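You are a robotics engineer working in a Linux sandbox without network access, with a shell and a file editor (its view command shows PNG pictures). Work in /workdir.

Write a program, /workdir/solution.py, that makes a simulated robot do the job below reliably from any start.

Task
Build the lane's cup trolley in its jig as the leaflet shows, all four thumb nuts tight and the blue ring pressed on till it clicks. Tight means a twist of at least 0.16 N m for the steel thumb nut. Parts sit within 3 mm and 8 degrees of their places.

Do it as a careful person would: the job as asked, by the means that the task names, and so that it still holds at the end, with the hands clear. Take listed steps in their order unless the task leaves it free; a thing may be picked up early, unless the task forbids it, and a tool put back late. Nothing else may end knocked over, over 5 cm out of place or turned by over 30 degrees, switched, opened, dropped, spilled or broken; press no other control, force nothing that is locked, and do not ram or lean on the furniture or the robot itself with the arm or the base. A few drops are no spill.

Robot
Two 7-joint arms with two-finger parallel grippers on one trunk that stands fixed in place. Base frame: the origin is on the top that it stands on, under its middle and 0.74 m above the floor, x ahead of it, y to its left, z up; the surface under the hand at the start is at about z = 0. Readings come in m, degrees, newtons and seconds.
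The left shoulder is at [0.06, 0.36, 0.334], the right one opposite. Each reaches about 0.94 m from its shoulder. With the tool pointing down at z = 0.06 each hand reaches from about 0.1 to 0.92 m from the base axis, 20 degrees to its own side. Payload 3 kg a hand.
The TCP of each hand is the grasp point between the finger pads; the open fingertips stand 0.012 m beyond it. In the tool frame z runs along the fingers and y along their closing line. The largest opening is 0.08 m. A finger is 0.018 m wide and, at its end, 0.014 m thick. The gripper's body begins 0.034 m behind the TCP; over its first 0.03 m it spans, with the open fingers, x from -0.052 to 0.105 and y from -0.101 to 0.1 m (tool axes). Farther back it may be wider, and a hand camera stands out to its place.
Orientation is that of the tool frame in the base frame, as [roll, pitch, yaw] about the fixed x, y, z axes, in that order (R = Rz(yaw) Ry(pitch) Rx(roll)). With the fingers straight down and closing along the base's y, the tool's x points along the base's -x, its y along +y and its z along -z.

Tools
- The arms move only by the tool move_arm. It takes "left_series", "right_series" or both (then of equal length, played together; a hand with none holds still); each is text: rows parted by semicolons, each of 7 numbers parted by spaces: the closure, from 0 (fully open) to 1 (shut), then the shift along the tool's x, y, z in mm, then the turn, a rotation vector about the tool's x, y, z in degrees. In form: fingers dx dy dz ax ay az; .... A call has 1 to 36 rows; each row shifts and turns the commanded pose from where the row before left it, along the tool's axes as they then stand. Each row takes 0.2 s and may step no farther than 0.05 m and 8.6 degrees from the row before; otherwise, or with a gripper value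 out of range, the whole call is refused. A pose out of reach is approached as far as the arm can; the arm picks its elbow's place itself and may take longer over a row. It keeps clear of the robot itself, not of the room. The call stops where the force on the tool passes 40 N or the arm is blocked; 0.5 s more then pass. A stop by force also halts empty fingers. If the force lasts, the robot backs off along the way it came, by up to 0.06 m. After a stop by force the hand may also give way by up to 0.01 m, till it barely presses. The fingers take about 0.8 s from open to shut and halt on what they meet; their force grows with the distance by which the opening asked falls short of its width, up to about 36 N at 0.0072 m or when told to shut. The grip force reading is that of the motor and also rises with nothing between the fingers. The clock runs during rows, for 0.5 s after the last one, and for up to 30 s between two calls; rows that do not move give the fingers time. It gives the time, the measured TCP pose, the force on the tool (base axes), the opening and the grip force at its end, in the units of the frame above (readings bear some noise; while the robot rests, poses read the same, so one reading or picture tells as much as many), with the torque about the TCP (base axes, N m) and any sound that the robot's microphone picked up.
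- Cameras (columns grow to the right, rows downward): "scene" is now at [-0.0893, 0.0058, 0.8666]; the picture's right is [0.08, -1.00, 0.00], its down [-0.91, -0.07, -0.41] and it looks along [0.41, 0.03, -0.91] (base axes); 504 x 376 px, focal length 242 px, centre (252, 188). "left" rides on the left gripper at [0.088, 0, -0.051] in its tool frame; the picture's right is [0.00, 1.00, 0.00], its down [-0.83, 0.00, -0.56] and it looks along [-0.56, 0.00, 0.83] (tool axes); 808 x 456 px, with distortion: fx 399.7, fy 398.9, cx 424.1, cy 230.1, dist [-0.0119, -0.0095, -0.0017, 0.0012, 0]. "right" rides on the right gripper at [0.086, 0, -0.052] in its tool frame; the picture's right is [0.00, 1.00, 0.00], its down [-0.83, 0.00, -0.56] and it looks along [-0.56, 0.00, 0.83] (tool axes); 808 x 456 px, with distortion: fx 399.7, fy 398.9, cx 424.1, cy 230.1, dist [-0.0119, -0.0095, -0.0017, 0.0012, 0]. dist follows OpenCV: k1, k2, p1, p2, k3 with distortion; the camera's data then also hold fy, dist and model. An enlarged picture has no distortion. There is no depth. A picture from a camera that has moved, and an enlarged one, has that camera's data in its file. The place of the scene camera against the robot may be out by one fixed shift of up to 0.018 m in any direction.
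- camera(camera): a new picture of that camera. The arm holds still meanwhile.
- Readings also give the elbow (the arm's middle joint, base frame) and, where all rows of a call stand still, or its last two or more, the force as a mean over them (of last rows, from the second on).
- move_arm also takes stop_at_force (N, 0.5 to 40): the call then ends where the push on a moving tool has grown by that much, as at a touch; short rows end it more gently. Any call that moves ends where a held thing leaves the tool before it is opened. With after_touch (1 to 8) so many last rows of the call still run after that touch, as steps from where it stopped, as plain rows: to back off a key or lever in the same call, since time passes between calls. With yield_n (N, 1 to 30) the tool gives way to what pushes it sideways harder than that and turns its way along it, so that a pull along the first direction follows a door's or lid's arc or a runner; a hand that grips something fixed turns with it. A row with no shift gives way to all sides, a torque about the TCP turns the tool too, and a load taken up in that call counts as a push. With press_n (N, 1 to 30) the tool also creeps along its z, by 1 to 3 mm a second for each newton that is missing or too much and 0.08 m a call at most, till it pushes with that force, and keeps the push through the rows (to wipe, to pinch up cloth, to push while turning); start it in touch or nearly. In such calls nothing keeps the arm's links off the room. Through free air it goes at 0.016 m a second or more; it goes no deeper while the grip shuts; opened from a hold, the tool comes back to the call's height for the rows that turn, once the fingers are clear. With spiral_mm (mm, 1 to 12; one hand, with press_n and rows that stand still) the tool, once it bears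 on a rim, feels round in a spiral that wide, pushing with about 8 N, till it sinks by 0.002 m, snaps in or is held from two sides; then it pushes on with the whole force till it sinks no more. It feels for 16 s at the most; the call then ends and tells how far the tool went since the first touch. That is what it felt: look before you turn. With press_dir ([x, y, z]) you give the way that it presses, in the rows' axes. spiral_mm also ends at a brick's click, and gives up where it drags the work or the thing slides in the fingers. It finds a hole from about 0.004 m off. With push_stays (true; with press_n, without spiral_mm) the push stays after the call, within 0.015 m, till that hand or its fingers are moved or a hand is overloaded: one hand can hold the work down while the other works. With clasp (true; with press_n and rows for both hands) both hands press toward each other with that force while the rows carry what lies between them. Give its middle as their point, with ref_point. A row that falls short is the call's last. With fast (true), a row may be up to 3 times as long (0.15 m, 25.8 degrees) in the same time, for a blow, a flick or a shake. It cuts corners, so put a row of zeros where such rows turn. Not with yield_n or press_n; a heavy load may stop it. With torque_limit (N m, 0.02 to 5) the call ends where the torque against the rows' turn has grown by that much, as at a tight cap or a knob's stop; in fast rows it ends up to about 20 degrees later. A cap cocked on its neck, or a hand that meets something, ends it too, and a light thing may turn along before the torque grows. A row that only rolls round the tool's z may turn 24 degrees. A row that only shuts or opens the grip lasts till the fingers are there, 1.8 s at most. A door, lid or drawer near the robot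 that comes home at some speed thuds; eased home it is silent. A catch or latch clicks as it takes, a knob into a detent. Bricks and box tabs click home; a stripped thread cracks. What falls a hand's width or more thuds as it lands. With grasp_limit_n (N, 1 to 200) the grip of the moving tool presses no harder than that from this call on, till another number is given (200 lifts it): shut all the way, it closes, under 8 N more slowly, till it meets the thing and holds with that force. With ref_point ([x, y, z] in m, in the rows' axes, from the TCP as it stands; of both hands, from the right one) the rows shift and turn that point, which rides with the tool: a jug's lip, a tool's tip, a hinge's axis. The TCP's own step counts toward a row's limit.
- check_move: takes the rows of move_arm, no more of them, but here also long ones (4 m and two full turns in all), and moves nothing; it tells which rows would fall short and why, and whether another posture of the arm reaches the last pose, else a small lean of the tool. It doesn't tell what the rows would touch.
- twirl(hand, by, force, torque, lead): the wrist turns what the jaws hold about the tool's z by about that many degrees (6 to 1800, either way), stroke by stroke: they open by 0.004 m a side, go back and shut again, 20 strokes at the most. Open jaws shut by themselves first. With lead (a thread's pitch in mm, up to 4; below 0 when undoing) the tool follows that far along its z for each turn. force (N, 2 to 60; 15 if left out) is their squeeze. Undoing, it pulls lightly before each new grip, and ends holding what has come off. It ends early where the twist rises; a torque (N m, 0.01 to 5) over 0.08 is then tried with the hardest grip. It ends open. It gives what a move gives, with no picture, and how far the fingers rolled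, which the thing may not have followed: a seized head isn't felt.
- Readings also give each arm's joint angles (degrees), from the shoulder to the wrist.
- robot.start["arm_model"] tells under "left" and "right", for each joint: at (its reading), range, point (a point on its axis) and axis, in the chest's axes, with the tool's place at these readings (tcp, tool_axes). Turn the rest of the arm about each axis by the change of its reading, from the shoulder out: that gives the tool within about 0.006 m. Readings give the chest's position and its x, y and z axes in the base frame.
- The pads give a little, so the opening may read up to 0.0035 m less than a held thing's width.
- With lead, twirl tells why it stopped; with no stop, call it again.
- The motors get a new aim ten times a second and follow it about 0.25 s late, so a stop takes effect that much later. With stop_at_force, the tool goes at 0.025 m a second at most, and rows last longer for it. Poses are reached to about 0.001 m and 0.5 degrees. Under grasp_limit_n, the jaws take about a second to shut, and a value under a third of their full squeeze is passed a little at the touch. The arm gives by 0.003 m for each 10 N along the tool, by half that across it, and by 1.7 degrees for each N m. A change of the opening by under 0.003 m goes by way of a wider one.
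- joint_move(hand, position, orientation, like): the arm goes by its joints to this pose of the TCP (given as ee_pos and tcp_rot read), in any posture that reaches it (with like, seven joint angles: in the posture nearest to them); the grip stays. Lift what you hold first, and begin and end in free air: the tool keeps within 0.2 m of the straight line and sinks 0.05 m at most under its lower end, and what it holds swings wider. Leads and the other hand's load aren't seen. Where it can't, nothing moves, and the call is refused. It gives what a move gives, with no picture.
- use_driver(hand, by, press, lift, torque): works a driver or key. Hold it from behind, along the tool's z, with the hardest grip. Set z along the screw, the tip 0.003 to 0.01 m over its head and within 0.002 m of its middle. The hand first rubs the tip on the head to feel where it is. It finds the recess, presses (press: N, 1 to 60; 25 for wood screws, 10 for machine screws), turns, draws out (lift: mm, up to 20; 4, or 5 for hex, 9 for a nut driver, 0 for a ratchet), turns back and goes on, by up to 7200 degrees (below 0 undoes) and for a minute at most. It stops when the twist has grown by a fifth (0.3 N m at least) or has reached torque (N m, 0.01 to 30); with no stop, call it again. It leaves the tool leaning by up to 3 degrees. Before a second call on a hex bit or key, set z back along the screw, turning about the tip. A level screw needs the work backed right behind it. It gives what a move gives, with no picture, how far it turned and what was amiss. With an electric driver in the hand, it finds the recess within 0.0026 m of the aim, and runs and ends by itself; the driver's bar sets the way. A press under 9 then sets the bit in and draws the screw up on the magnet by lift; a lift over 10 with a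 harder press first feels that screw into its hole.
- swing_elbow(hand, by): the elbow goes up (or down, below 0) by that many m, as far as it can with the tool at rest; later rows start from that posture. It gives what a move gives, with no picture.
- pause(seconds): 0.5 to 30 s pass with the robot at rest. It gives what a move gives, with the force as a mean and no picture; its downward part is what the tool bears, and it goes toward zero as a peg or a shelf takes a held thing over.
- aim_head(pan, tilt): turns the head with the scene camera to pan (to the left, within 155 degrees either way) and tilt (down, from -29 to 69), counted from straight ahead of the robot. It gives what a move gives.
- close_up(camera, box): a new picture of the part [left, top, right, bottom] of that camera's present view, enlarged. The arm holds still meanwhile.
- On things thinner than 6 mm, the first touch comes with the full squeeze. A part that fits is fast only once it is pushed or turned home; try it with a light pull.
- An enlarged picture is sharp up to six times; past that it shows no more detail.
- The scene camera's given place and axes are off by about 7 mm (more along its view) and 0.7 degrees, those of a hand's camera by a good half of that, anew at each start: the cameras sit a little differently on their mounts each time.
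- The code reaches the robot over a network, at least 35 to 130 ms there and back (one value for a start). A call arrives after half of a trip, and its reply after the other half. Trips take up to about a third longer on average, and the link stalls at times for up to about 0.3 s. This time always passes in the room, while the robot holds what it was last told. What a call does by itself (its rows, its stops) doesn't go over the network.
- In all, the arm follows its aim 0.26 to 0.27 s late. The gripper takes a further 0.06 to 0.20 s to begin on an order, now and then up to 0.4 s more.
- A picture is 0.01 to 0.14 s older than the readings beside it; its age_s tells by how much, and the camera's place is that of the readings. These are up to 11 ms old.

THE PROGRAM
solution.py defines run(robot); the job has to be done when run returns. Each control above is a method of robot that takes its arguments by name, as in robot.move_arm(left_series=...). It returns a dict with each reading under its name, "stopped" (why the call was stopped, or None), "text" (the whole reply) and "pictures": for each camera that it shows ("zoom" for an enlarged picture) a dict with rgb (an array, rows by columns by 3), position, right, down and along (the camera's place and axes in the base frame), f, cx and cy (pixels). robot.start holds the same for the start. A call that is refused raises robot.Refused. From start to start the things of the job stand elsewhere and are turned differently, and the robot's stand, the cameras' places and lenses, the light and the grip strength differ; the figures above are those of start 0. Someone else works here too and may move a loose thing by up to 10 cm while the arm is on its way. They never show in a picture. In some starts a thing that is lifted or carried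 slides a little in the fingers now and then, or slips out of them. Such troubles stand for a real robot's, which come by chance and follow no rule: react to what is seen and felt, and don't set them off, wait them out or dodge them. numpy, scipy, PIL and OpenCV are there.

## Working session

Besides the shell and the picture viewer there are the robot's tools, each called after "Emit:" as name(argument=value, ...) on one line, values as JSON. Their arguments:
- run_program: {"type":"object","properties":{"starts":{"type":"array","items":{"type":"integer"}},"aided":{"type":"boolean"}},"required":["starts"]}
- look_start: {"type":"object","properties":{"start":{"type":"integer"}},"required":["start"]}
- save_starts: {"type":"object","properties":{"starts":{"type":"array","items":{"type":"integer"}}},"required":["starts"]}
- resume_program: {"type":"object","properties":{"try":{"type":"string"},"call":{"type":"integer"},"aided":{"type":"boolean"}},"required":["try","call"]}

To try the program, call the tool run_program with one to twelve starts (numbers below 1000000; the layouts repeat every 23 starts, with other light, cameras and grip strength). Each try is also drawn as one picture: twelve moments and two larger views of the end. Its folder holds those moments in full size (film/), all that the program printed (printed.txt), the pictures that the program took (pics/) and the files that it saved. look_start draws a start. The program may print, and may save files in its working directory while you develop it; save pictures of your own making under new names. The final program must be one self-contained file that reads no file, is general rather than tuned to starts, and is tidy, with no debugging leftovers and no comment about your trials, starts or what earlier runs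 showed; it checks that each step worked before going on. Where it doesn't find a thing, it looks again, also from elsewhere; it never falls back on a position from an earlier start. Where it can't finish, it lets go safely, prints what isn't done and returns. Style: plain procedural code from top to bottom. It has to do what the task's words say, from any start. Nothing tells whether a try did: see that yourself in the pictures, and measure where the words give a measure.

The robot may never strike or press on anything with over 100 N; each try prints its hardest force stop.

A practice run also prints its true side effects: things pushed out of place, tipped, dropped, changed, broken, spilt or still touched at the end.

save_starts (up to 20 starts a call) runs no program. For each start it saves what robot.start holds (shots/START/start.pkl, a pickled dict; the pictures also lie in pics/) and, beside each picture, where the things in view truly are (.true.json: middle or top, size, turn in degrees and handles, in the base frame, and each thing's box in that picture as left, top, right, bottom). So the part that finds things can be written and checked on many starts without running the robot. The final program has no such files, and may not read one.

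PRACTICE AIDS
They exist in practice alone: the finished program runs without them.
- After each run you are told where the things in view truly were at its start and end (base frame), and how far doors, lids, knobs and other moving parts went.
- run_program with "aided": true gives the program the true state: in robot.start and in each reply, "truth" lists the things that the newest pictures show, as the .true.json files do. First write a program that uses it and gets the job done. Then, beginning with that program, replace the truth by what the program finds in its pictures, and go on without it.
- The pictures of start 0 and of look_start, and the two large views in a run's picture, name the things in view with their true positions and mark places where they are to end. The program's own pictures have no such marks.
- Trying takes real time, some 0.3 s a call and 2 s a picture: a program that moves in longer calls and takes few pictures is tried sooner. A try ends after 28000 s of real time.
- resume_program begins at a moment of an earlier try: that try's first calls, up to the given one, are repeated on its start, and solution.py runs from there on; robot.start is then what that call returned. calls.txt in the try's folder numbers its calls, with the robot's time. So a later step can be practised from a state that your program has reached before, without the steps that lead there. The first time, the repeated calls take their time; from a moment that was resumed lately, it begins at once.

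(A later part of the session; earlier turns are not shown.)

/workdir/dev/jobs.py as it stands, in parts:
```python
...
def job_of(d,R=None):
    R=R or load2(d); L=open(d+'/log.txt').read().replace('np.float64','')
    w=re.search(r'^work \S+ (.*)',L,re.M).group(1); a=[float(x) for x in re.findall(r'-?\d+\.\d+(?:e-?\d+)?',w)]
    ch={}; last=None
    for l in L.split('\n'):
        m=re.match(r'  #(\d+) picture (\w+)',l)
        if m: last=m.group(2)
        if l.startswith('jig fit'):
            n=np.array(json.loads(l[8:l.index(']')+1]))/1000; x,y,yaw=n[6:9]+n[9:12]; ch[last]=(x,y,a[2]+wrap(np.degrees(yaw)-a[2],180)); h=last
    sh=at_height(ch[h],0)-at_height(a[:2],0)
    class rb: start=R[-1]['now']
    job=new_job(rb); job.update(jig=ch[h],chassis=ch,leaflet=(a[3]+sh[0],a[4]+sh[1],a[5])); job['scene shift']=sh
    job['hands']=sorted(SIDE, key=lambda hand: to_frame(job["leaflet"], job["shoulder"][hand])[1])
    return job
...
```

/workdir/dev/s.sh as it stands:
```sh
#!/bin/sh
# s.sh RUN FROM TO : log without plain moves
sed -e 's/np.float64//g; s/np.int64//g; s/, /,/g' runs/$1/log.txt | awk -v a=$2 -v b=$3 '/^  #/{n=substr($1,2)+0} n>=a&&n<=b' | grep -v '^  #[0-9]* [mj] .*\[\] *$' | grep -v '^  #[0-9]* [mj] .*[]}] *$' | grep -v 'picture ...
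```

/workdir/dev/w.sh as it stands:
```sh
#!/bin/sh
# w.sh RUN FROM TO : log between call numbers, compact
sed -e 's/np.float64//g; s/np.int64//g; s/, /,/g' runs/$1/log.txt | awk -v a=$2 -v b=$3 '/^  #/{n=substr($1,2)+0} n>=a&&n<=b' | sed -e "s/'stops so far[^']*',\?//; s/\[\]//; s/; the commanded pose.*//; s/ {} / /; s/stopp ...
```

```bash
cd /workdir; grep -n '^things\|^!!\|== hover nut\|== over' runs/035_start49/log.txt | sed -e 's/np.float64//g; s/np.int64//g; s/, /,/g' | awk -F: '$1>490 && $1<1200' | cut -c1-260 | head -50
```

```text
498:!! forced nut [0.2009,0.0746,0.085] [0.0,0.0,0.01]
501:!! dropped
514:things [('nut',[0.22,0.134,0.0],0.0),('nut',[0.202,0.073,0.0],0.0),('nut',[0.27,0.265,0.0],0.0),('nut',[0.31,0.181,0.0],0.1),('nut',[0.297,0.104,0.047],0.4),('ring',[0.142,-0.008,0.0],0.8)]
516:== hover nut [0.2969,0.1039,0.047] left 9 0.0
524:!! miss nut None
526:== hover nut [0.3101,0.1805,0.0] left 189 9.4061
535:== hover nut [0.3089,0.1794,0.0] left 189 9.3191
548:== over nut left 0 0.0
560:== hover nut [0.2705,0.2641,0.0] left 210 134.0
575:== hover nut [0.2705,0.2623,0.0] left 201 134.0
587:!! forced nut [0.2934,0.2506,0.125] [0.0181,-0.03,0.0]
590:!! dropped
603:things [('nut',[0.22,0.134,0.0],0.0),('nut',[0.202,0.073,0.0],0.0),('nut',[0.293,0.253,0.0],0.0),('ring',[0.142,-0.008,0.0],0.8),('nut',[0.304,0.112,0.047],2.2)]
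605:== hover nut [0.3035,0.1124,0.047] left 198 0.0
613:!! miss nut None
615:== hover nut [0.2193,0.1337,0.0] left 9 0.0
632:== hover nut [0.2192,0.1325,0.0] left 207 0.0
645:== over nut left 0 0.0
653:== hover nut [0.1995,0.0739,0.0] left 18 0.0
662:== hover nut [0.2009,0.0729,0.0] left 90 0.0
675:!! forced nut [0.2006,0.072,0.085] [0.0,0.0,0.01]
678:!! dropped
691:things [('nut',[0.201,0.074,0.0],0.0),('nut',[0.293,0.253,0.0],0.0),('ring',[0.142,-0.008,0.0],0.8)]
693:== hover nut [0.2008,0.0736,0.0] left 198 0.0
702:== hover nut [0.1989,0.0738,0.0] left 90 0.0
715:== over nut left 0 0.0
724:== hover nut [0.2931,0.2526,0.0] left 201 134.2114
743:== hover nut [0.294,0.2502,0.0] left 201 135.3716
755:!! forced nut [0.3151,0.2382,0.125] [0.013,-0.0275,0.0]
758:!! dropped
771:things [('ring',[0.142,-0.008,0.0],0.8),('nut',[0.317,0.223,0.0],1.4)]
774:== hover nut [0.3173,0.2234,0.0] left 189 1.1229
791:== hover nut [0.3163,0.2301,0.011] left 115 362.8603
812:== hover nut [0.4884,0.2358,0.011] left 113 164.0
821:== hover nut [0.4984,0.246,0.014] left 167 364.0
843:== hover nut [0.574,0.281,0.011] left 113 164.0
852:== hover nut [0.5714,0.2803,0.011] left 113 164.0
873:== hover nut [0.446,0.288,0.0] left 0 0.2353
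882:== hover nut [0.4475,0.2898,0.0] left 162 0.0
895:== over nut left 0 0.0
919:== over ring left None None
941:== over ring right None None
963:== over ring left None None
985:== over ring right None None
1007:== over ring left None None
1029:== over ring right None None
1051:== over ring left None None
1073:== over ring right None None
1095:== over ring left None None
1117:== over ring right None None
```

```bash
cd /workdir; sed -n '874,919p' runs/035_start49/log.txt | grep -v '^  #[0-9]* [mj] ' | sed -e 's/np.float64//g; s/np.int64//g; s/, /,/g' | cut -c1-300; grep -v '^  #' runs/035_start49/log.txt | grep -n "^seen.*0.047\|^seen.*0.057" | cut -c1-250 | tail; grep -i 'nut' runs/035_start49/printed.txt | tail -5; ls runs/035_start49
```

```text
  #718 picture left [('nut',[0.449,0.289,0.007],-89.0,0)]
seen [('nut',[0.4489,0.2902,0.0],0.0)]
   settled nut 1 0 [0.449,0.29,0.0] 0.7300000190734863 0.5852000117301941
  #721 picture left []
seen [('nut',[0.4475,0.2898,0.0],0.0)]
   settled nut 2 0 [0.4487,0.29,0.0] 0.6448000073432922 0.5088000297546387
== hover nut [0.4475,0.2898,0.0] left 162 0.0
  #725 picture left [('nut',[0.449,0.289,0.007],-89.0,0)]
seen [('nut',[0.4489,0.2902,0.0],0.0)]
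   settled nut 3 0 [0.4489,0.29,0.0] 0.6541000008583069 0.522599995136261
   grip 3.0 0.0 [0.4489,0.2902,0.0145] 0.038
   held [0.1893,0.0122,15.1004] -0.2
== over nut left 0 0.0
   lowered 0.0573 0.0528
   spiralled 0.0521 0.0528
== hover ring [0.1421,-0.0081,0.0] left 90 0.0
  #745 picture left [('ring',[0.139,-0.007,0.011],-136.0,0)]
seen [('ring',[0.1383,-0.0062,0.0],0.5)]
   settled ring 1 0 [0.1386,-0.0063,0.0] 0.6947000026702881 0.33390000462532043
   grip 3.0 0.0 [0.1383,-0.0062,0.019] 0.076
   held [0.1356,0.0384,19.7001] 0.1
== over ring left None None
293:seen [('deck', [0.3599, 0.1457, 0.057], 0.0), ('nut', [0.3165, 0.2248, 0.0], 1.6)]
calls.txt
film
film.png
log.txt
pics
printed.txt
rec.pkl
solution.py
```

```bash
cd /workdir; sed -n '771,919p' runs/035_start49/log.txt | grep '^seen' | sed -e 's/np.float64//g; s/np.int64//g; s/, /,/g' | cut -c1-200 | grep -v '^seen \[\]'; grep -n '^work\|^jig fit' runs/035_start49/log.txt | cut -c1-250;  sed -n '915,921p' runs/035_start49/log.txt | cut -c1-200
```

```text
seen [('nut',[0.3166,0.2211,0.0],0.9)]
seen [('nut',[0.3148,0.2222,0.0],1.3)]
seen [('nut',[0.3153,0.2196,0.0],1.2)]
seen [('deck',[0.3599,0.1457,0.057],0.0),('nut',[0.3165,0.2248,0.0],1.6)]
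seen [('nut',[0.502,0.2482,0.0],0.1)]
seen [('nut',[0.4943,0.2478,0.0],0.1)]
seen [('nut',[0.5718,0.279,0.0],2.2)]
seen [('nut',[0.5697,0.2887,0.0],1.2)]
seen [('nut',[0.4489,0.2902,0.0],0.0)]
seen [('nut',[0.4475,0.2898,0.0],0.0)]
seen [('nut',[0.4489,0.2902,0.0],0.0)]
seen [('ring',[0.1383,-0.0062,0.0],0.5)]
9:work 1.8811999559402466 (np.float64(0.372), np.float64(0.136), np.float64(45.0)) (np.float64(0.523320851173921), np.float64(-0.0068355697996829445), np.float64(-135.0))
18:jig fit [1.1999, -0.3394, 6.1599, -4.1589, 3.547, 1.3374, 366.8658, 127.185, -2352.6372, 0.1041, -0.1132, 0.9239] -134.7433 0.8235 4
29:jig fit [-0.8604, 3.606, -5.6667, -5.402, 1.1625, 0.0782, 367.2626, 128.3823, -2356.7404, 0.0175, -0.0536, 0.7266] -134.9897 0.9077 4
  #749 m 1183.7 l [0.1384, -0.0057, 0.0193] [-179.8, -0.1, -30.2] F [-0.7, 0.3, 0.5] T -0.03 w 0.0605 30.7 [68, 20, 4, 156, -24, 4, -114] {} 
   held [0.1356, 0.0384, 19.7001] 0.1
  #750 m 1184.8 l [0.1382, -0.0063, 0.0277] [-179.8, -0.1, -30.2] F [-0.5, 0.2, 0.0] T -0.02 w 0.0605 30.8 [66, 18, 6, 157, -23, 6, -115] {'stop_at_force': 12} 
  #751 m 1186.4 l [0.1381, -0.0058, 0.1257] [-179.8, -0.1, -30.2] F [-0.3, -0.7, -0.3] T 0.03 w 0.0605 30.2 [54, -4, 25, 161, 4, 23, -135] {} 
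== over ring left None None
   hand over
  #752 j 1193.8 l [0.5578, 0.1923, 0.1248] [-179.9, -0.4, 30.0] F [-1.3, -0.3, -0.5] T 0.02 w 0.0605 30.6 [13, 16, 5, 133, -4, 32, -129]  
```

```bash
cd /workdir; W=200 sh dev/s.sh 035_start50 495 560 | head -60
```

```text
  #496 picture left []
seen [('nut',[0.4927,0.1614,0.0],0.0)]
   settled nut 2 0 [0.493,0.1613,0.0] 0.652 0.482
== hover nut [0.4927,0.1614,0.0] left 117 9.1957
  #500 picture left [('nut',[0.493,0.162,0.007],148.0,0)]
seen [('nut',[0.4933,0.1616,0.0],1.7)]
   settled nut 3 0 [0.4931,0.1614,0.0] 0.651 0.475
   grip 3.0 8.0491 [0.4933,0.1616,0.0145] 0.038
   held [-0.4524,0.0122,14.3994] 0.1
!! forced nut [0.4937,0.1616,0.125] [-0.0317,-0.0088,0.0]
!! dropped
things [('nut',[0.105,-0.047,0.0],0.0),('ring',[0.152,0.038,0.0],0.6),('nut',[0.447,0.149,0.047],2.0)]
== hover nut [0.4472,0.1491,0.047] left 9 1.0206
  #525 picture left [('bush',[0.428,0.146,0.029],53.0,0),('wheel',[0.428,0.145,0.029],129.0,0),('nut',[0.433,0.145,0.074],148.0,0)]
seen []
   settled nut 1 0 [0.448,0.1494,0.047] 0.368 0.375
  #528 picture left []
seen []
   settled nut 2 90 [0.4553,0.1519,0.039] 0.234 0.194
!! miss nut None
== hover nut [0.1054,-0.0465,0.0] left 86 140.0
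  #532 picture left []
seen [('nut',[0.1042,-0.0415,0.0],0.0),('ring',[0.1497,0.0417,0.0],0.6)]
   settled nut 1 0 [0.1049,-0.0425,0.0] 0.583 0.515
  #535 picture left []
seen [('nut',[0.1043,-0.0406,0.0],0.0)]
   settled nut 2 0 [0.104,-0.0411,0.0] 0.596 0.483
== hover nut [0.1043,-0.0406,0.0] left 86 140.0
  #539 picture left []
seen [('nut',[0.104,-0.041,0.0],0.0),('ring',[0.1497,0.0418,0.0],0.6)]
   settled nut 3 0 [0.1042,-0.0412,0.0] 0.591 0.467
   grip 3.0 140.0 [0.1062,-0.0431,0.0164] 0.038
   held [5.4571,0.0106,16.3716] -30.1
   hand over
== put down left left (array([0.542,0.192,0.   ]),(26.172),(23.800)) -30.1 [0.0017,-0.0015,1.0]
== hover nut [0.542,0.192,0.0] left 54 0.0
  #555 picture left [('nut',[0.541,0.192,0.007],-126.0,0)]
seen [('nut',[0.5412,0.1914,0.0],0.3)]
   settled nut 1 0 [0.5411,0.1914,0.0] 0.662 0.542
  #558 picture left []
seen [('nut',[0.5408,0.1912,0.0],0.0)]
   settled nut 2 0 [0.5409,0.1913,0.0] 0.649 0.485
== hover nut [0.5408,0.1912,0.0] left 207 0.0012
```

```bash
cd /workdir; grep -n 'lowered\|spiralled\|^!!\|in place\|stopped\|== over' runs/035_start52/log.txt | sed -e 's/np.float64//g; s/np.int64//g; s/, /,/g' | cut -c1-200 | head -90
```

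```text
48:== over clamp left 1 4.3019
53:  #53 m 78.1 l [0.374,0.1193,0.0372] [179.9,0.3,135.0] F [-0.2,0.0,0.6] T 0.01 w 0.0511 27.5 [16,18,15,154,-29,10,14] {'stop_at_force': 6} ["stopped in row 5 (left hand): the force on the tool chan
54:   lowered 0.0163 0.016
58:   in place clamp 0.8192
77:!! forced tag [0.289,0.1854,0.125] [0.0196,-0.0146,0.0]
80:!! dropped
113:== over tag left 8 5.6811
116:  #105 m 154.3 l [0.3501,0.1452,0.036] [-179.9,0.3,120.2] F [0.2,-0.9,2.2] T -0.01 w 0.0124 28.1 [8,17,19,158,-41,8,7] {'stop_at_force': 6} ["stopped in row 4 (left hand): the force on the tool ch
117:   lowered 0.0157 0.016
121:   in place tag 0.7901
140:!! forced bush [0.3012,0.2504,0.125] [0.0165,-0.0309,0.0]
143:!! dropped
176:== over bush right 9 4.9038
181:  #159 m 227.6 r [0.4279,0.1461,0.0375] [180.0,-0.1,-74.9] F [-0.4,0.1,1.1] T 0.03 w 0.0105 27.7 [54,39,0,109,-1,32,-51] {'stop_at_force': 6} ["stopped in row 13 (right hand): the force on the too
182:   lowered 0.0161 0.016
186:   in place bush 0.7505
209:!! forced bush [0.2196,0.2361,0.125] [0.0281,-0.0208,0.0]
212:!! dropped
245:== over bush right 8 4.7817
250:  #217 m 307.6 r [0.3494,0.0661,0.0379] [179.6,0.1,-45.2] F [-0.7,-1.2,1.0] T -0.02 w 0.0106 28.3 [56,27,0,132,0,21,-79] {'stop_at_force': 6} ["stopped in row 13 (right hand): the force on the too
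251:   lowered 0.016 0.016
255:   in place bush 0.8431
278:  #239 m 346.2 l [0.5859,0.2658,0.1238] [179.8,0.0,-89.9] F [0.5,-0.1,0.0] T -0.02 w 0.0 22.2 [15,17,-5,131,3,32,98] {} ['stopped in row 5 (left hand): the held thing left the tool; the commanded 
279:!! dropped
312:!! forced bush [0.5838,0.2638,0.085] [0.0,0.0,0.01]
315:!! dropped
348:== over bush left 7 4.102
353:  #303 m 437.6 l [0.3862,0.187,0.0375] [179.7,0.1,-120.2] F [0.1,-0.5,-0.5] T 0.0 w 0.0104 28.1 [25,15,2,159,-5,6,92] {'stop_at_force': 6} ["stopped in row 13 (left hand): the force on the tool ch
354:   lowered 0.0157 0.016
358:   in place bush 0.821
382:!! forced bush [0.6307,0.4702,0.085] [0.0,0.0,0.01]
385:!! dropped
420:  #357 m 514.5 l [0.6278,0.4707,0.1252] [179.9,-0.1,-74.9] F [0.9,-0.1,-0.2] T 0.03 w 0.0001 22.3 [-7,23,-4,121,3,36,92] {} ['stopped in row 5 (left hand): the held thing left the tool; the comman
421:!! dropped
462:  #392 m 574.0 l [0.4999,0.2396,0.0254] [180.0,-52.0,-179.9] F [-0.1,-0.2,1.2] T 0.01 w 0.0103 28.3 [8,45,4,102,7,84,8] {'stop_at_force': 4} ["stopped in row 5 (left hand): the force on the tool c
488:  #413 m 607.8 l [0.4977,0.2392,0.1266] [-179.9,-0.1,-89.9] F [-0.5,-0.1,0.4] T 0.01 w 0.0 19.8 [47,8,-31,146,9,27,99] {} ['stopped in row 5 (left hand): the held thing left the tool; the commande
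489:!! dropped
526:== over bush left 7 3.9749
531:  #449 m 655.4 l [0.3062,0.1076,0.0372] [-179.9,-0.1,-120.0] F [0.3,0.4,1.3] T 0.01 w 0.0106 28.2 [50,14,-2,162,9,4,99] {'stop_at_force': 6} ["stopped in row 13 (left hand): the force on the tool 
532:   lowered 0.0156 0.016
536:   in place bush 0.8005
551:== over wheel left 7 1.4808
556:  #470 m 684.4 l [0.4268,0.147,0.0364] [180.0,0.1,-134.8] F [0.9,0.5,1.1] T 0.01 w 0.0304 28.1 [30,19,0,150,0,11,76] {'stop_at_force': 6} ["stopped in row 7 (left hand): the force on the tool chan
557:   lowered 0.0219 0.022
561:   in place wheel 0.5359
576:== over wheel left 7 0.4391
579:  #489 m 714.1 l [0.3492,0.0663,0.0372] [-179.9,-0.1,-60.0] F [0.4,-0.1,0.2] T 0.0 w 0.0304 27.6 [46,18,0,152,0,10,-194] {'stop_at_force': 6} ["stopped in row 7 (left hand): the force on the tool 
580:   lowered 0.0221 0.022
584:   in place wheel 0.5493
611:== over wheel left 9 0.2319
615:  #517 m 755.1 l [0.3873,0.1872,0.0373] [-179.7,0.0,105.1] F [-0.4,0.2,0.6] T 0.0 w 0.031 28.1 [32,15,-2,159,7,6,-53] {'stop_at_force': 6} ["stopped in row 7 (left hand): the force on the tool cha
616:   lowered 0.0219 0.022
620:   in place wheel 0.5436
635:== over wheel left 8 0.2909
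640:  #538 m 783.3 l [0.3056,0.1086,0.038] [180.0,-0.2,89.9] F [0.4,0.2,1.0] T 0.02 w 0.0313 27.6 [42,14,2,162,-8,4,-39] {'stop_at_force': 6} ["stopped in row 7 (left hand): the force on the tool chan
641:   lowered 0.0216 0.022
645:   in place wheel 0.5537
660:!! forced deck [0.3147,-0.0927,0.085] [0.0,0.0,0.01]
663:!! dropped
687:== over deck left 1 0.0
692:  #582 m 841.1 l [0.3682,0.1268,0.0618] [179.8,0.5,104.9] F [-0.9,0.5,0.9] T 0.0 w 0.0507 27.8 [29,11,6,158,-6,11,-34] {'stop_at_force': 6} ["stopped in row 6 (left hand): the force on the tool ch
693:   lowered 0.0423 0.0425
711:!! forced nut [0.1273,-0.1539,0.085] [0.0,0.0,0.01]
714:!! dropped
752:== over nut left 0 0.0
757:  #636 m 920.5 l [0.4275,0.1457,0.0712] [-179.7,-0.1,-125.2] F [-1.3,0.3,-0.3] T 0.01 w 0.0215 27.9 [12,14,16,151,-12,16,94] {'stop_at_force': 6} ["stopped in row 4 (left hand): the force on the t
758:   lowered 0.0562 0.0528
759:  #637 m 931.2 l [0.4275,0.1468,0.0704] [-179.6,0.2,-125.8] F [2.1,-0.9,-0.5] T 0.01 w 0.0215 27.5 [13,14,15,151,-13,16,94] {'press_n': 10,'spiral_mm': 4,'press_dir': [1.0842021724855044e-19,0.001
760:   spiralled 0.0554 0.0528
761:!! not in
766:  #642 m 945.3 l [0.5104,0.3036,0.0186] [179.9,-0.1,179.9] F [0.4,-0.3,0.7] T -0.04 w 0.0215 28.5 [-1,25,6,143,-12,12,16] {'stop_at_force': 4} ["stopped in row 5 (left hand): the force on the tool
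792:== over nut left 0 0.0
797:  #668 m 985.2 l [0.4288,0.1468,0.0736] [-179.8,0.0,-125.4] F [-1.0,0.5,-0.2] T -0.03 w 0.0213 28.0 [60,14,-26,150,21,18,70] {'stop_at_force': 6} ["stopped in row 1 (left hand): the force on the t
798:   lowered 0.0592 0.0528
799:  #669 m 990.9 l [0.4302,0.1457,0.0738] [179.2,0.0,-125.7] F [-1.2,1.6,0.8] T 0.0 w 0.0213 27.8 [60,14,-26,150,19,19,70] {'press_n': 10,'spiral_mm': 4,'press_dir': [-1.0842021724855044e-19,0.00174
800:   spiralled 0.0594 0.0528
801:!! not in
806:  #674 m 1003.7 l [0.5102,0.3052,0.016] [180.0,0.1,-90.2] F [0.6,1.4,0.9] T -0.03 w 0.0213 28.7 [21,26,-10,143,21,12,81] {'stop_at_force': 4} ["stopped in row 5 (left hand): the force on the tool 
832:== over nut left 0 0.0
837:  #700 m 1053.0 l [0.428,0.1455,0.0795] [-179.7,0.4,-125.0] F [-0.7,-0.7,2.1] T -0.01 w 0.0215 27.7 [20,12,9,151,-7,17,91] {'stop_at_force': 6} ["stopped in row 2 (left hand): the force on the too
838:   lowered 0.0649 0.0528
839:  #701 m 1060.6 l [0.4255,0.1412,0.0673] [179.9,0.6,-125.0] F [0.3,0.2,0.0] T 0.02 w 0.0215 28.5 [22,14,8,150,-9,16,93] {'press_n': 10,'spiral_mm': 4,'press_dir': [-0.0,-1.2246467991473532e-16,0.9
840:   spiralled 0.0527 0.0528
864:  #720 m 1096.6 l [0.4365,-0.004,0.1246] [179.7,0.2,135.1] F [-0.4,0.2,-0.3] T 0.04 w 0.0001 20.4 [49,16,-5,133,2,31,-2] {} ['stopped in row 6 (left hand): the held thing left the tool; the comman
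865:!! dropped
884:!! miss nut None
894:!! miss nut None
918:!! forced nut [0.2166,0.0953,0.085] [0.0,0.0,0.01]
921:!! dropped
942:!! miss nut None
```

```bash
cd /workdir; W=250 sh dev/w.sh 035_start52 630 641;  W=250 sh dev/w.sh 035_start52 666 672; grep -n 'spiralled' runs/03[035]_start*/log.txt | grep '0.0528$' | awk '{print $3}' | sort | uniq -c | awk '{printf "%s:%s ",$2,$1}'
```

```text
  #630 j 915.2 l [0.4272,0.146,0.1252] [-179.8,-0.1,-125.1] F [0.1,0.5,0.1] T -0.02 w 0.0215 27.7  
== over nut left 0 0.0
  #632 m 916.3 l [0.4273,0.1455,0.0981] [-179.8,-0.1,-125.2] F [0.4,-0.5,0.4] T 0.01 w 0.0215 27.9 
  #633 m 917.4 l [0.4285,0.1472,0.0785] [-179.8,-0.1,-125.2] F [0.2,0.5,-0.7] T -0.02 w 0.0215 27.5 
  #634 m 918.2 l [0.4284,0.1459,0.0772] [-179.8,-0.1,-125.2] F [-0.5,1.2,0.1] T 0.01 w 0.0215 28.1 
  #635 m 919.0 l [0.4274,0.1464,0.0787] [-179.8,-0.1,-125.2] F [0.0,0.8,-1.0] T 0.02 w 0.0215 28.0 
  #636 m 920.5 l [0.4275,0.1457,0.0712] [-179.7,-0.1,-125.2] F [-1.3,0.3,-0.3] T 0.01 w 0.0215 27.9 {'stop_at_force': 6} ["stop 4 (left) F changed by as much as was asked
   lowered 0.0562 0.0528
  #637 m 931.2 l [0.4275,0.1468,0.0704] [-179.6,0.2,-125.8] F [2.1,-0.9,-0.5] T 0.01 w 0.0215 27.5 {'press_n': 10,'spiral_mm': 4,'press_dir': [1.0842021724855044e-19,0.001745328365898323,0.9999984769132877]} ['the left tool went since the first touch
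   spiralled 0.0554 0.0528
!! not in
  #638 m 932.4 l [0.4257,0.1477,0.1246] [-179.5,0.1,-125.7] F [0.0,0.4,-0.5] T 0.02 w 0.0215 27.8 
  #639 j 941.8 l [0.51,0.3041,0.1246] [179.9,0.0,-179.6] F [0.2,-0.7,0.1] T 0.02 w 0.0215 27.6  
== put down left left (array([0.51 ,0.304,0.   ]),(25.338510488803955),(24.59471560969576)) 0.0 [0.0,-0.0017,1.0]
  #641 m 943.7 l [0.5085,0.3035,0.0264] [179.9,0.0,179.8] F [0.2,0.1,-0.7] T 0.03 w 0.0215 28.3 
  #666 m 983.6 l [0.428,0.146,0.0798] [-180.0,-0.1,-125.1] F [-6.1,0.4,12.6] T 0.05 w 0.0213 28.0 
  #667 m 984.5 l [0.429,0.1468,0.0785] [-179.9,0.0,-125.5] F [2.0,1.9,5.7] T -0.03 w 0.0213 27.7 
  #668 m 985.2 l [0.4288,0.1468,0.0736] [-179.8,0.0,-125.4] F [-1.0,0.5,-0.2] T -0.03 w 0.0213 28.0 {'stop_at_force': 6} ["stop 1 (left) F changed by as much as was asked
   lowered 0.0592 0.0528
  #669 m 990.9 l [0.4302,0.1457,0.0738] [179.2,0.0,-125.7] F [-1.2,1.6,0.8] T 0.0 w 0.0213 27.8 {'press_n': 10,'spiral_mm': 4,'press_dir': [-1.0842021724855044e-19,0.001745328365898323,0.9999984769132879]} ['the left tool went since the first touch: 
   spiralled 0.0594 0.0528
!! not in
  #670 m 992.1 l [0.4304,0.1466,0.124] [179.1,0.1,-125.7] F [0.5,0.9,-0.4] T 0.0 w 0.0213 28.3 
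  #671 j 1000.1 l [0.5098,0.3044,0.1251] [180.0,0.1,-90.1] F [-1.4,0.5,0.0] T -0.02 w 0.0213 28.4  
== put down left left (array([0.51 ,0.304,0.   ]),(28.39918612660223),(23.048836003236833)) 0.0 [-0.0,-0.0017,1.0]
0.0456:1 0.0485:1 0.0521:2 0.0522:2 0.0524:1 0.0525:4 0.0526:6 0.0527:7 0.0528:4 0.0529:6 0.053:1 0.0531:3 0.0532:3 0.0533:1 0.0534:2 0.0537:1 0.0551:1 0.0554:1 0.0594:1 
```

```bash
cd /workdir; grep -B4 '^!! not in' runs/03[0-5]_start*/log.txt | grep 'spiralled\|lowered' | sed 's/runs.//; s/log.txt//' | cut -c1-100; echo; grep -h 'spiralled' runs/03[0-5]_start*/log.txt | awk '{printf "%s %.1f\n",$3,($2-$3)*1000}' | sort -k1,1 -k2,2n | awk '{a[$1]=a[$1]" "$2} END{for(k in a)print k": "a[k]}'
```

```text
031_start33/-   lowered 0.0666 0.0528
031_start33/-   spiralled 0.0666 0.0528
031_start33/-   lowered 0.0659 0.0528
031_start33/-   spiralled 0.0655 0.0528
031_start33/-   lowered 0.067 0.0528
031_start33/-   spiralled 0.0671 0.0528
031_start33/-   lowered 0.0671 0.0528
031_start33/-   spiralled 0.0672 0.0528
031_start33/-   lowered 0.0664 0.0528
031_start33/-   spiralled 0.0664 0.0528
031_start33/-   lowered 0.0669 0.0528
031_start33/-   spiralled 0.0669 0.0528
031_start36/-   lowered 0.0668 0.0528
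031_start36/-   spiralled 0.0665 0.0528
031_start36/-   lowered 0.0662 0.0528
031_start36/-   spiralled 0.066 0.0528
031_start36/-   lowered 0.0671 0.0528
031_start36/-   spiralled 0.0669 0.0528
031_start36/-   lowered 0.0665 0.0528
031_start36/-   spiralled 0.0663 0.0528
031_start36/-   lowered 0.066 0.0528
031_start36/-   spiralled 0.0656 0.0528
032_start26/-   lowered 0.0296 0.022
032_start26/-   spiralled 0.0283 0.022
032_start26/-   lowered 0.0295 0.022
032_start26/-   spiralled 0.028 0.022
032_start26/-   lowered 0.0292 0.022
032_start26/-   spiralled 0.0274 0.022
032_start31/-   lowered 0.0185 0.016
032_start31/-   spiralled 0.0185 0.016
032_start33/-   lowered 0.0564 0.0528
032_start33/-   spiralled 0.0556 0.0528
033_start43/-   lowered 0.0191 0.016
033_start43/-   spiralled 0.019 0.016
035_start52/-   lowered 0.0562 0.0528
035_start52/-   spiralled 0.0554 0.0528
035_start52/-   lowered 0.0592 0.0528
035_start52/-   spiralled 0.0594 0.0528
035_start55/-   lowered 0.025 0.022
035_start55/-   spiralled 0.025 0.022

0.042:  0.7 0.8 0.8 0.9 1.0 1.0 1.1
0.016:  -0.7 -0.7 -0.5 -0.5 -0.4 -0.4 -0.3 -0.3 -0.2 -0.2 -0.2 -0.1 -0.1 0.0 0.0 0.0 0.1 0.1 0.1 0.1 0.1 0.1 0.1 0.2 0.2 0.2 0.2 0.3 0.4 1.0 1.1 1.4 1.9 2.5 3.0
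0.047:  -7.2 0.2 7.5 9.8
0.0528:  -7.2 -4.3 -0.7 -0.7 -0.6 -0.6 -0.4 -0.4 -0.3 -0.3 -0.3 -0.3 -0.3 -0.2 -0.2 -0.2 -0.2 -0.2 -0.2 -0.1 -0.1 -0.1 -0.1 -0.1 -0.1 -0.1 -0.1 -0.1 -0.1 0.0 0.0 0.0 0.0 0.0 0.0 0.0 0.0 0.1 0.1 0.1 0.1 0.1 0.1 0.2 0.2 0.3 0.3 0.3 0.4 0.4 0.4 0.4 0.4 0.5 0.6 0.6 0.7 0.8 0.8 0.9 2.3 2.6 2.8 6.6 12.7 12.8 13.2 13.5 13.6 13.7 13.8 14.1 14.1 14.3 14.4
0.0425:  -0.9 -0.6 -0.5 -0.4 -0.4 -0.3 -0.3 -0.2 -0.2 -0.1 0.1 0.2 0.3 0.3 0.3 0.4 0.4 0.4 0.7 1.0 2.0
0.022:  -0.9 -0.4 -0.3 -0.3 -0.2 -0.2 0.0 0.1 0.1 0.2 3.0 5.4 6.0 6.3
```

```bash
cd /workdir; W=200 sh dev/s.sh 035_start55 70 200 | head -70
```

```text
  #70 picture left [('tag',[0.414,0.27,0.01],-165.0,0)]
seen [('tag',[0.414,0.2703,0.0],0.3),('bush',[0.4655,0.2525,0.0],0.3)]
   settled tag 1 0 [0.413,0.2704,0.0] 0.552 0.482
   grip 3.0 0.9809 [0.414,0.2703,0.02] 0.03
   held [-0.3944,0.0175,20.8994] 0.1
!! forced tag [0.4136,0.2702,0.085] [0.0,0.0,0.01]
!! dropped
things [('deck',[0.262,-0.072,0.004],0.0),('nut',[0.186,0.003,0.0],0.0),('nut',[0.153,-0.052,0.0],0.0),('nut',[0.41,0.019,0.0],0.0),('nut',[0.495,0.04,0.0],0.0),('bush',[0.466,0.254,0.0],0.3),('bush',
== hover tag [0.5565,0.3174,0.0] left 171 2.1718
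  #95 picture left [('bush',[0.554,0.336,0.013],-62.0,0),('tag',[0.559,0.316,0.007],-125.0,90)]
seen [('bush',[0.6027,0.2523,0.0],0.3),('bush',[0.4656,0.253,0.0],0.5),('bush',[0.555,0.337,0.0],0.6),('wheel',[0.6645,0.4037,0.0],0.9),('tag',[0.5592,0.3187,0.0],2.3)]
   settled tag 1 0 [0.5612,0.3215,0.0] 0.303 0.353
  #98 picture left []
seen [('bush',[0.6025,0.2516,0.0],0.3),('wheel',[0.5521,0.4059,0.0],0.4),('wheel',[0.567,0.203,0.0],0.4),('bush',[0.5548,0.3367,0.0],0.8),('tag',[0.5575,0.3147,0.0],2.2)]
   settled tag 2 90 [0.5585,0.3149,0.0] 0.341 0.253
!! miss tag None
things [('deck',[0.262,-0.072,0.004],0.0),('nut',[0.186,0.003,0.0],0.0),('nut',[0.153,-0.052,0.0],0.0),('nut',[0.41,0.019,0.0],0.0),('nut',[0.495,0.04,0.0],0.0),('bush',[0.554,0.338,0.0],0.3),('bush',
  #112 picture left []
seen [('nut',[0.1494,-0.0541,0.0],0.0),('nut',[0.1836,0.0011,0.0],1.7)]
  #119 picture right []
seen []
  #127 picture left []
seen [('nut',[0.1486,-0.0541,0.0],1.9)]
  #150 picture left []
seen [('wheel',[0.5677,0.2035,0.0],0.4),('wheel',[0.5531,0.4055,0.0],0.4),('bush',[0.5555,0.3363,0.0],0.4),('bush',[0.4656,0.2523,0.0],0.5),('tag',[0.5613,0.3162,0.0],1.5)]
  #153 picture left []
seen [('bush',[0.6026,0.2516,0.0],0.3),('wheel',[0.6649,0.4032,0.0],0.5)]
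  #156 picture left []
seen [('wheel',[0.5529,0.4059,0.0],0.4)]
  #159 picture left []
seen [('wheel',[0.6653,0.403,0.0],0.5)]
  #162 picture left []
seen [('bush',[0.3283,0.256,0.0],0.3)]
  #165 picture left []
seen [('nut',[0.4943,0.0368,0.0],0.0),('wheel',[0.5225,0.0802,0.0],0.3),('wheel',[0.5675,0.203,0.0],0.4)]
  #169 picture left []
seen []
  #172 picture left []
seen []
  #175 picture left []
seen [('nut',[0.4083,0.0163,0.0],0.0)]
  #182 picture right []
seen []
  #190 picture left []
seen []
  #196 picture right []
seen [('nut',[0.1826,0.0009,0.0],0.0),('ring',[0.1603,0.1522,0.0],0.5)]
```

```bash
cd /workdir; grep 'settled tag\|miss tag' runs/035_start55/log.txt | sed -E 's/([0-9]\.[0-9]{3})[0-9]{3,}/\1/g' | tr '\n' ';' | sed 's/   settled tag//g; s/, /,/g' | cut -c1-1500; echo; for k in tag bush wheel nut ring; do echo $k; grep -h "settled $k [2-6]" runs/03[235]_start*/log.txt | awk '{print $(NF-1)}' | awk '{printf "%.2f\n",int($1*20)/20}' | sort | uniq -c | awk '{printf "%s:%s ",$2,$1}'; echo; done; cat dev/pics.py | head -30
```

```text
 1 0 [0.413,0.2704,0.0] 0.552 0.482; 1 0 [0.5612,0.3215,0.0] 0.303 0.353; 2 90 [0.5585,0.3149,0.0] 0.341 0.253;!! miss tag None; 1 0 [0.5611,0.3211,0.0] 0.328 0.337; 2 90 [0.5582,0.3169,0.0] 0.355 0.258;!! miss tag None; 1 90 [0.5583,0.3162,0.0] 0.369 0.283; 2 90 [0.558,0.3172,0.0] 0.370 0.266;!! miss tag None; 1 0 [0.5612,0.3211,0.0] 0.338 0.354; 2 90 [0.5585,0.3158,0.0] 0.340 0.260;!! miss tag None; 1 0 [0.5609,0.3214,0.0] 0.312 0.340; 2 90 [0.5592,0.3162,0.0] 0.348 0.263;!! miss tag None; 1 0 [0.5583,0.3229,0.0] 0.300 0.360; 2 90 [0.5589,0.3156,0.0] 0.360 0.254;!! miss tag None; 1 0 [0.5607,0.3214,0.0] 0.322 0.339; 2 90 [0.558,0.3164,0.0] 0.326 0.248;!! miss tag None; 1 90 [0.5586,0.3163,0.0] 0.367 0.288; 2 90 [0.5588,0.3163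,0.0] 0.371 0.250;!! miss tag None; 1 0 [0.5612,0.3206,0.0] 0.301 0.369; 2 90 [0.5587,0.3157,0.0] 0.374 0.232;!! miss tag None; 1 0 [0.5612,0.3214,0.0] 0.309 0.360; 2 90 [0.5584,0.3169,0.0] 0.346 0.250;!! miss tag None; 1 0 [0.5608,0.3215,0.0] 0.303 0.363; 2 90 [0.5579,0.3175,0.0] 0.363 0.254;!! miss tag None; 1 0 [0.5614,0.3208,0.0] 0.334 0.341; 2 90 [0.558,0.3162,0.0] 0.351 0.268;!! miss tag None;

tag
0.30:5 0.35:7 0.40:3 0.45:14 0.50:13 0.55:16 0.60:6 0.65:1 
bush
0.15:5 0.45:6 0.50:8 0.55:30 0.60:100 0.65:29 0.75:1 
wheel
0.30:2 0.40:4 0.45:14 0.50:17 0.55:36 0.60:55 0.65:20 0.70:3 
nut
0.15:2 0.20:12 0.25:11 0.30:15 0.35:9 0.40:14 0.45:8 0.50:15 0.55:71 0.60:110 0.65:105 0.70:13 
ring
0.35:1 0.45:1 0.50:2 0.55:4 0.60:1 0.65:2 0.70:16 0.75:12 
exec(open('dev/jobs.py').read())
# pics.py RUN kind n n n ... : crops round the thing of that kind nearest to the jig / hand
R={r['n']:r for r in load2('runs/'+sys.argv[1])}; ims=[]
for n in map(int,sys.argv[3:]):
    r=R[n]; v=view2(r); c=on_level(v,v['centre']+[0,30],.03)
    T=sorted([t for t in r['T'] if t['kind']==sys.argv[2]],key=lambda t:norm(t['centre']-c))
    im=crop(v,np.array(T[0]['centre']) if T else c,int(os.environ.get('H',120)),380); cv2.putText(im,str(n),(2,14),0,.5,(0,0,255),1); ims.append(im)
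mosaic(ims,3)
```

```bash
cd /workdir; grep -h -B1 'spiralled' runs/03[235]_start*/log.txt | grep -v '^--' | paste - - | sed -e 's/np.float64//g' | sed -E "s/.*\} \[(.*)\] *\t *spiralled/\1 ##/" | sed -E 's/; the commanded pose[^#]*//; s/the (left|right) tool went since the first touch//' > /tmp/sp.txt; wc -l /tmp/sp.txt; sed -E 's/-?[0-9]+\.[0-9]+/N/g' /tmp/sp.txt | sort | uniq -c | sort -rn | cut -c1-330 | head; awk '{d=$(NF-1)-$NF} d>0.0018 || d<-0.002' /tmp/sp.txt | cut -c1-330
```

```text
107 /tmp/sp.txt
     79 ': [N, N, N]', 'stopped in row 10 (left hand): it sank and bears again, or is held from two sides## N N
     15 ': [N, N, N]', 'stopped in row 10 (right hand): it sank and bears again, or is held from two sides## N N
     12 ': [N, N, N]' ## N N
      1 ': [N, N, N]', 'stops so far: 2, the hardest at 40 N', 'stopped in row 10 (left hand): it sank and bears again, or is held from two sides## N N
': [-0.0002, -0.0012, -0.0119]', 'stopped in row 10 (left hand): it sank and bears again, or is held from two sides## 0.0398 0.047
': [0.0, 0.0002, -0.0012]', 'stopped in row 10 (left hand): it sank and bears again, or is held from two sides## 0.0283 0.022
': [-0.0004, -0.0016, -0.0014]', 'stopped in row 10 (left hand): it sank and bears again, or is held from two sides## 0.028 0.022
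': [-0.0016, -0.0008, -0.0009]' ## 0.0274 0.022
': [0.0004, -0.0014, 0.0]', 'stopped in row 10 (left hand): it sank and bears again, or is held from two sides## 0.0185 0.016
': [-0.0008, 0.0001, -0.0001]' ## 0.0556 0.0528
': [-0.0002, -0.0012, 0.0]', 'stopped in row 10 (left hand): it sank and bears again, or is held from two sides## 0.0551 0.0528
': [-0.0016, 0.0003, 0.0]', 'stopped in row 10 (left hand): it sank and bears again, or is held from two sides## 0.019 0.016
': [0.0, -0.0029, -0.017]', 'stopped in row 10 (right hand): it sank and bears again, or is held from two sides## 0.0445 0.0425
': [-0.0002, 0.0013, -0.0006]', 'stopped in row 10 (left hand): it sank and bears again, or is held from two sides## 0.0554 0.0528
': [0.0013, -0.0012, 0.0]', 'stopped in row 10 (left hand): it sank and bears again, or is held from two sides## 0.0594 0.0528
': [-0.003, -0.002, -0.0081]', 'stopped in row 10 (left hand): it sank and bears again, or is held from two sides## 0.0456 0.0528
': [-0.0006, -0.0009, -0.005]', 'stopped in row 10 (left hand): it sank and bears again, or is held from two sides## 0.0485 0.0528
': [0.0023, 0.0013, -0.0045]' ## 0.0545 0.047
': [-0.0022, 0.0023, -0.0012]', 'stopped in row 10 (left hand): it sank and bears again, or is held from two sides## 0.0568 0.047
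': [-0.0014, 0.0004, 0.0]', 'stopped in row 10 (right hand): it sank and bears again, or is held from two sides## 0.0179 0.016
': [0.0033, 0.0009, 0.0001]', 'stopped in row 10 (left hand): it sank and bears again, or is held from two sides## 0.025 0.022
```

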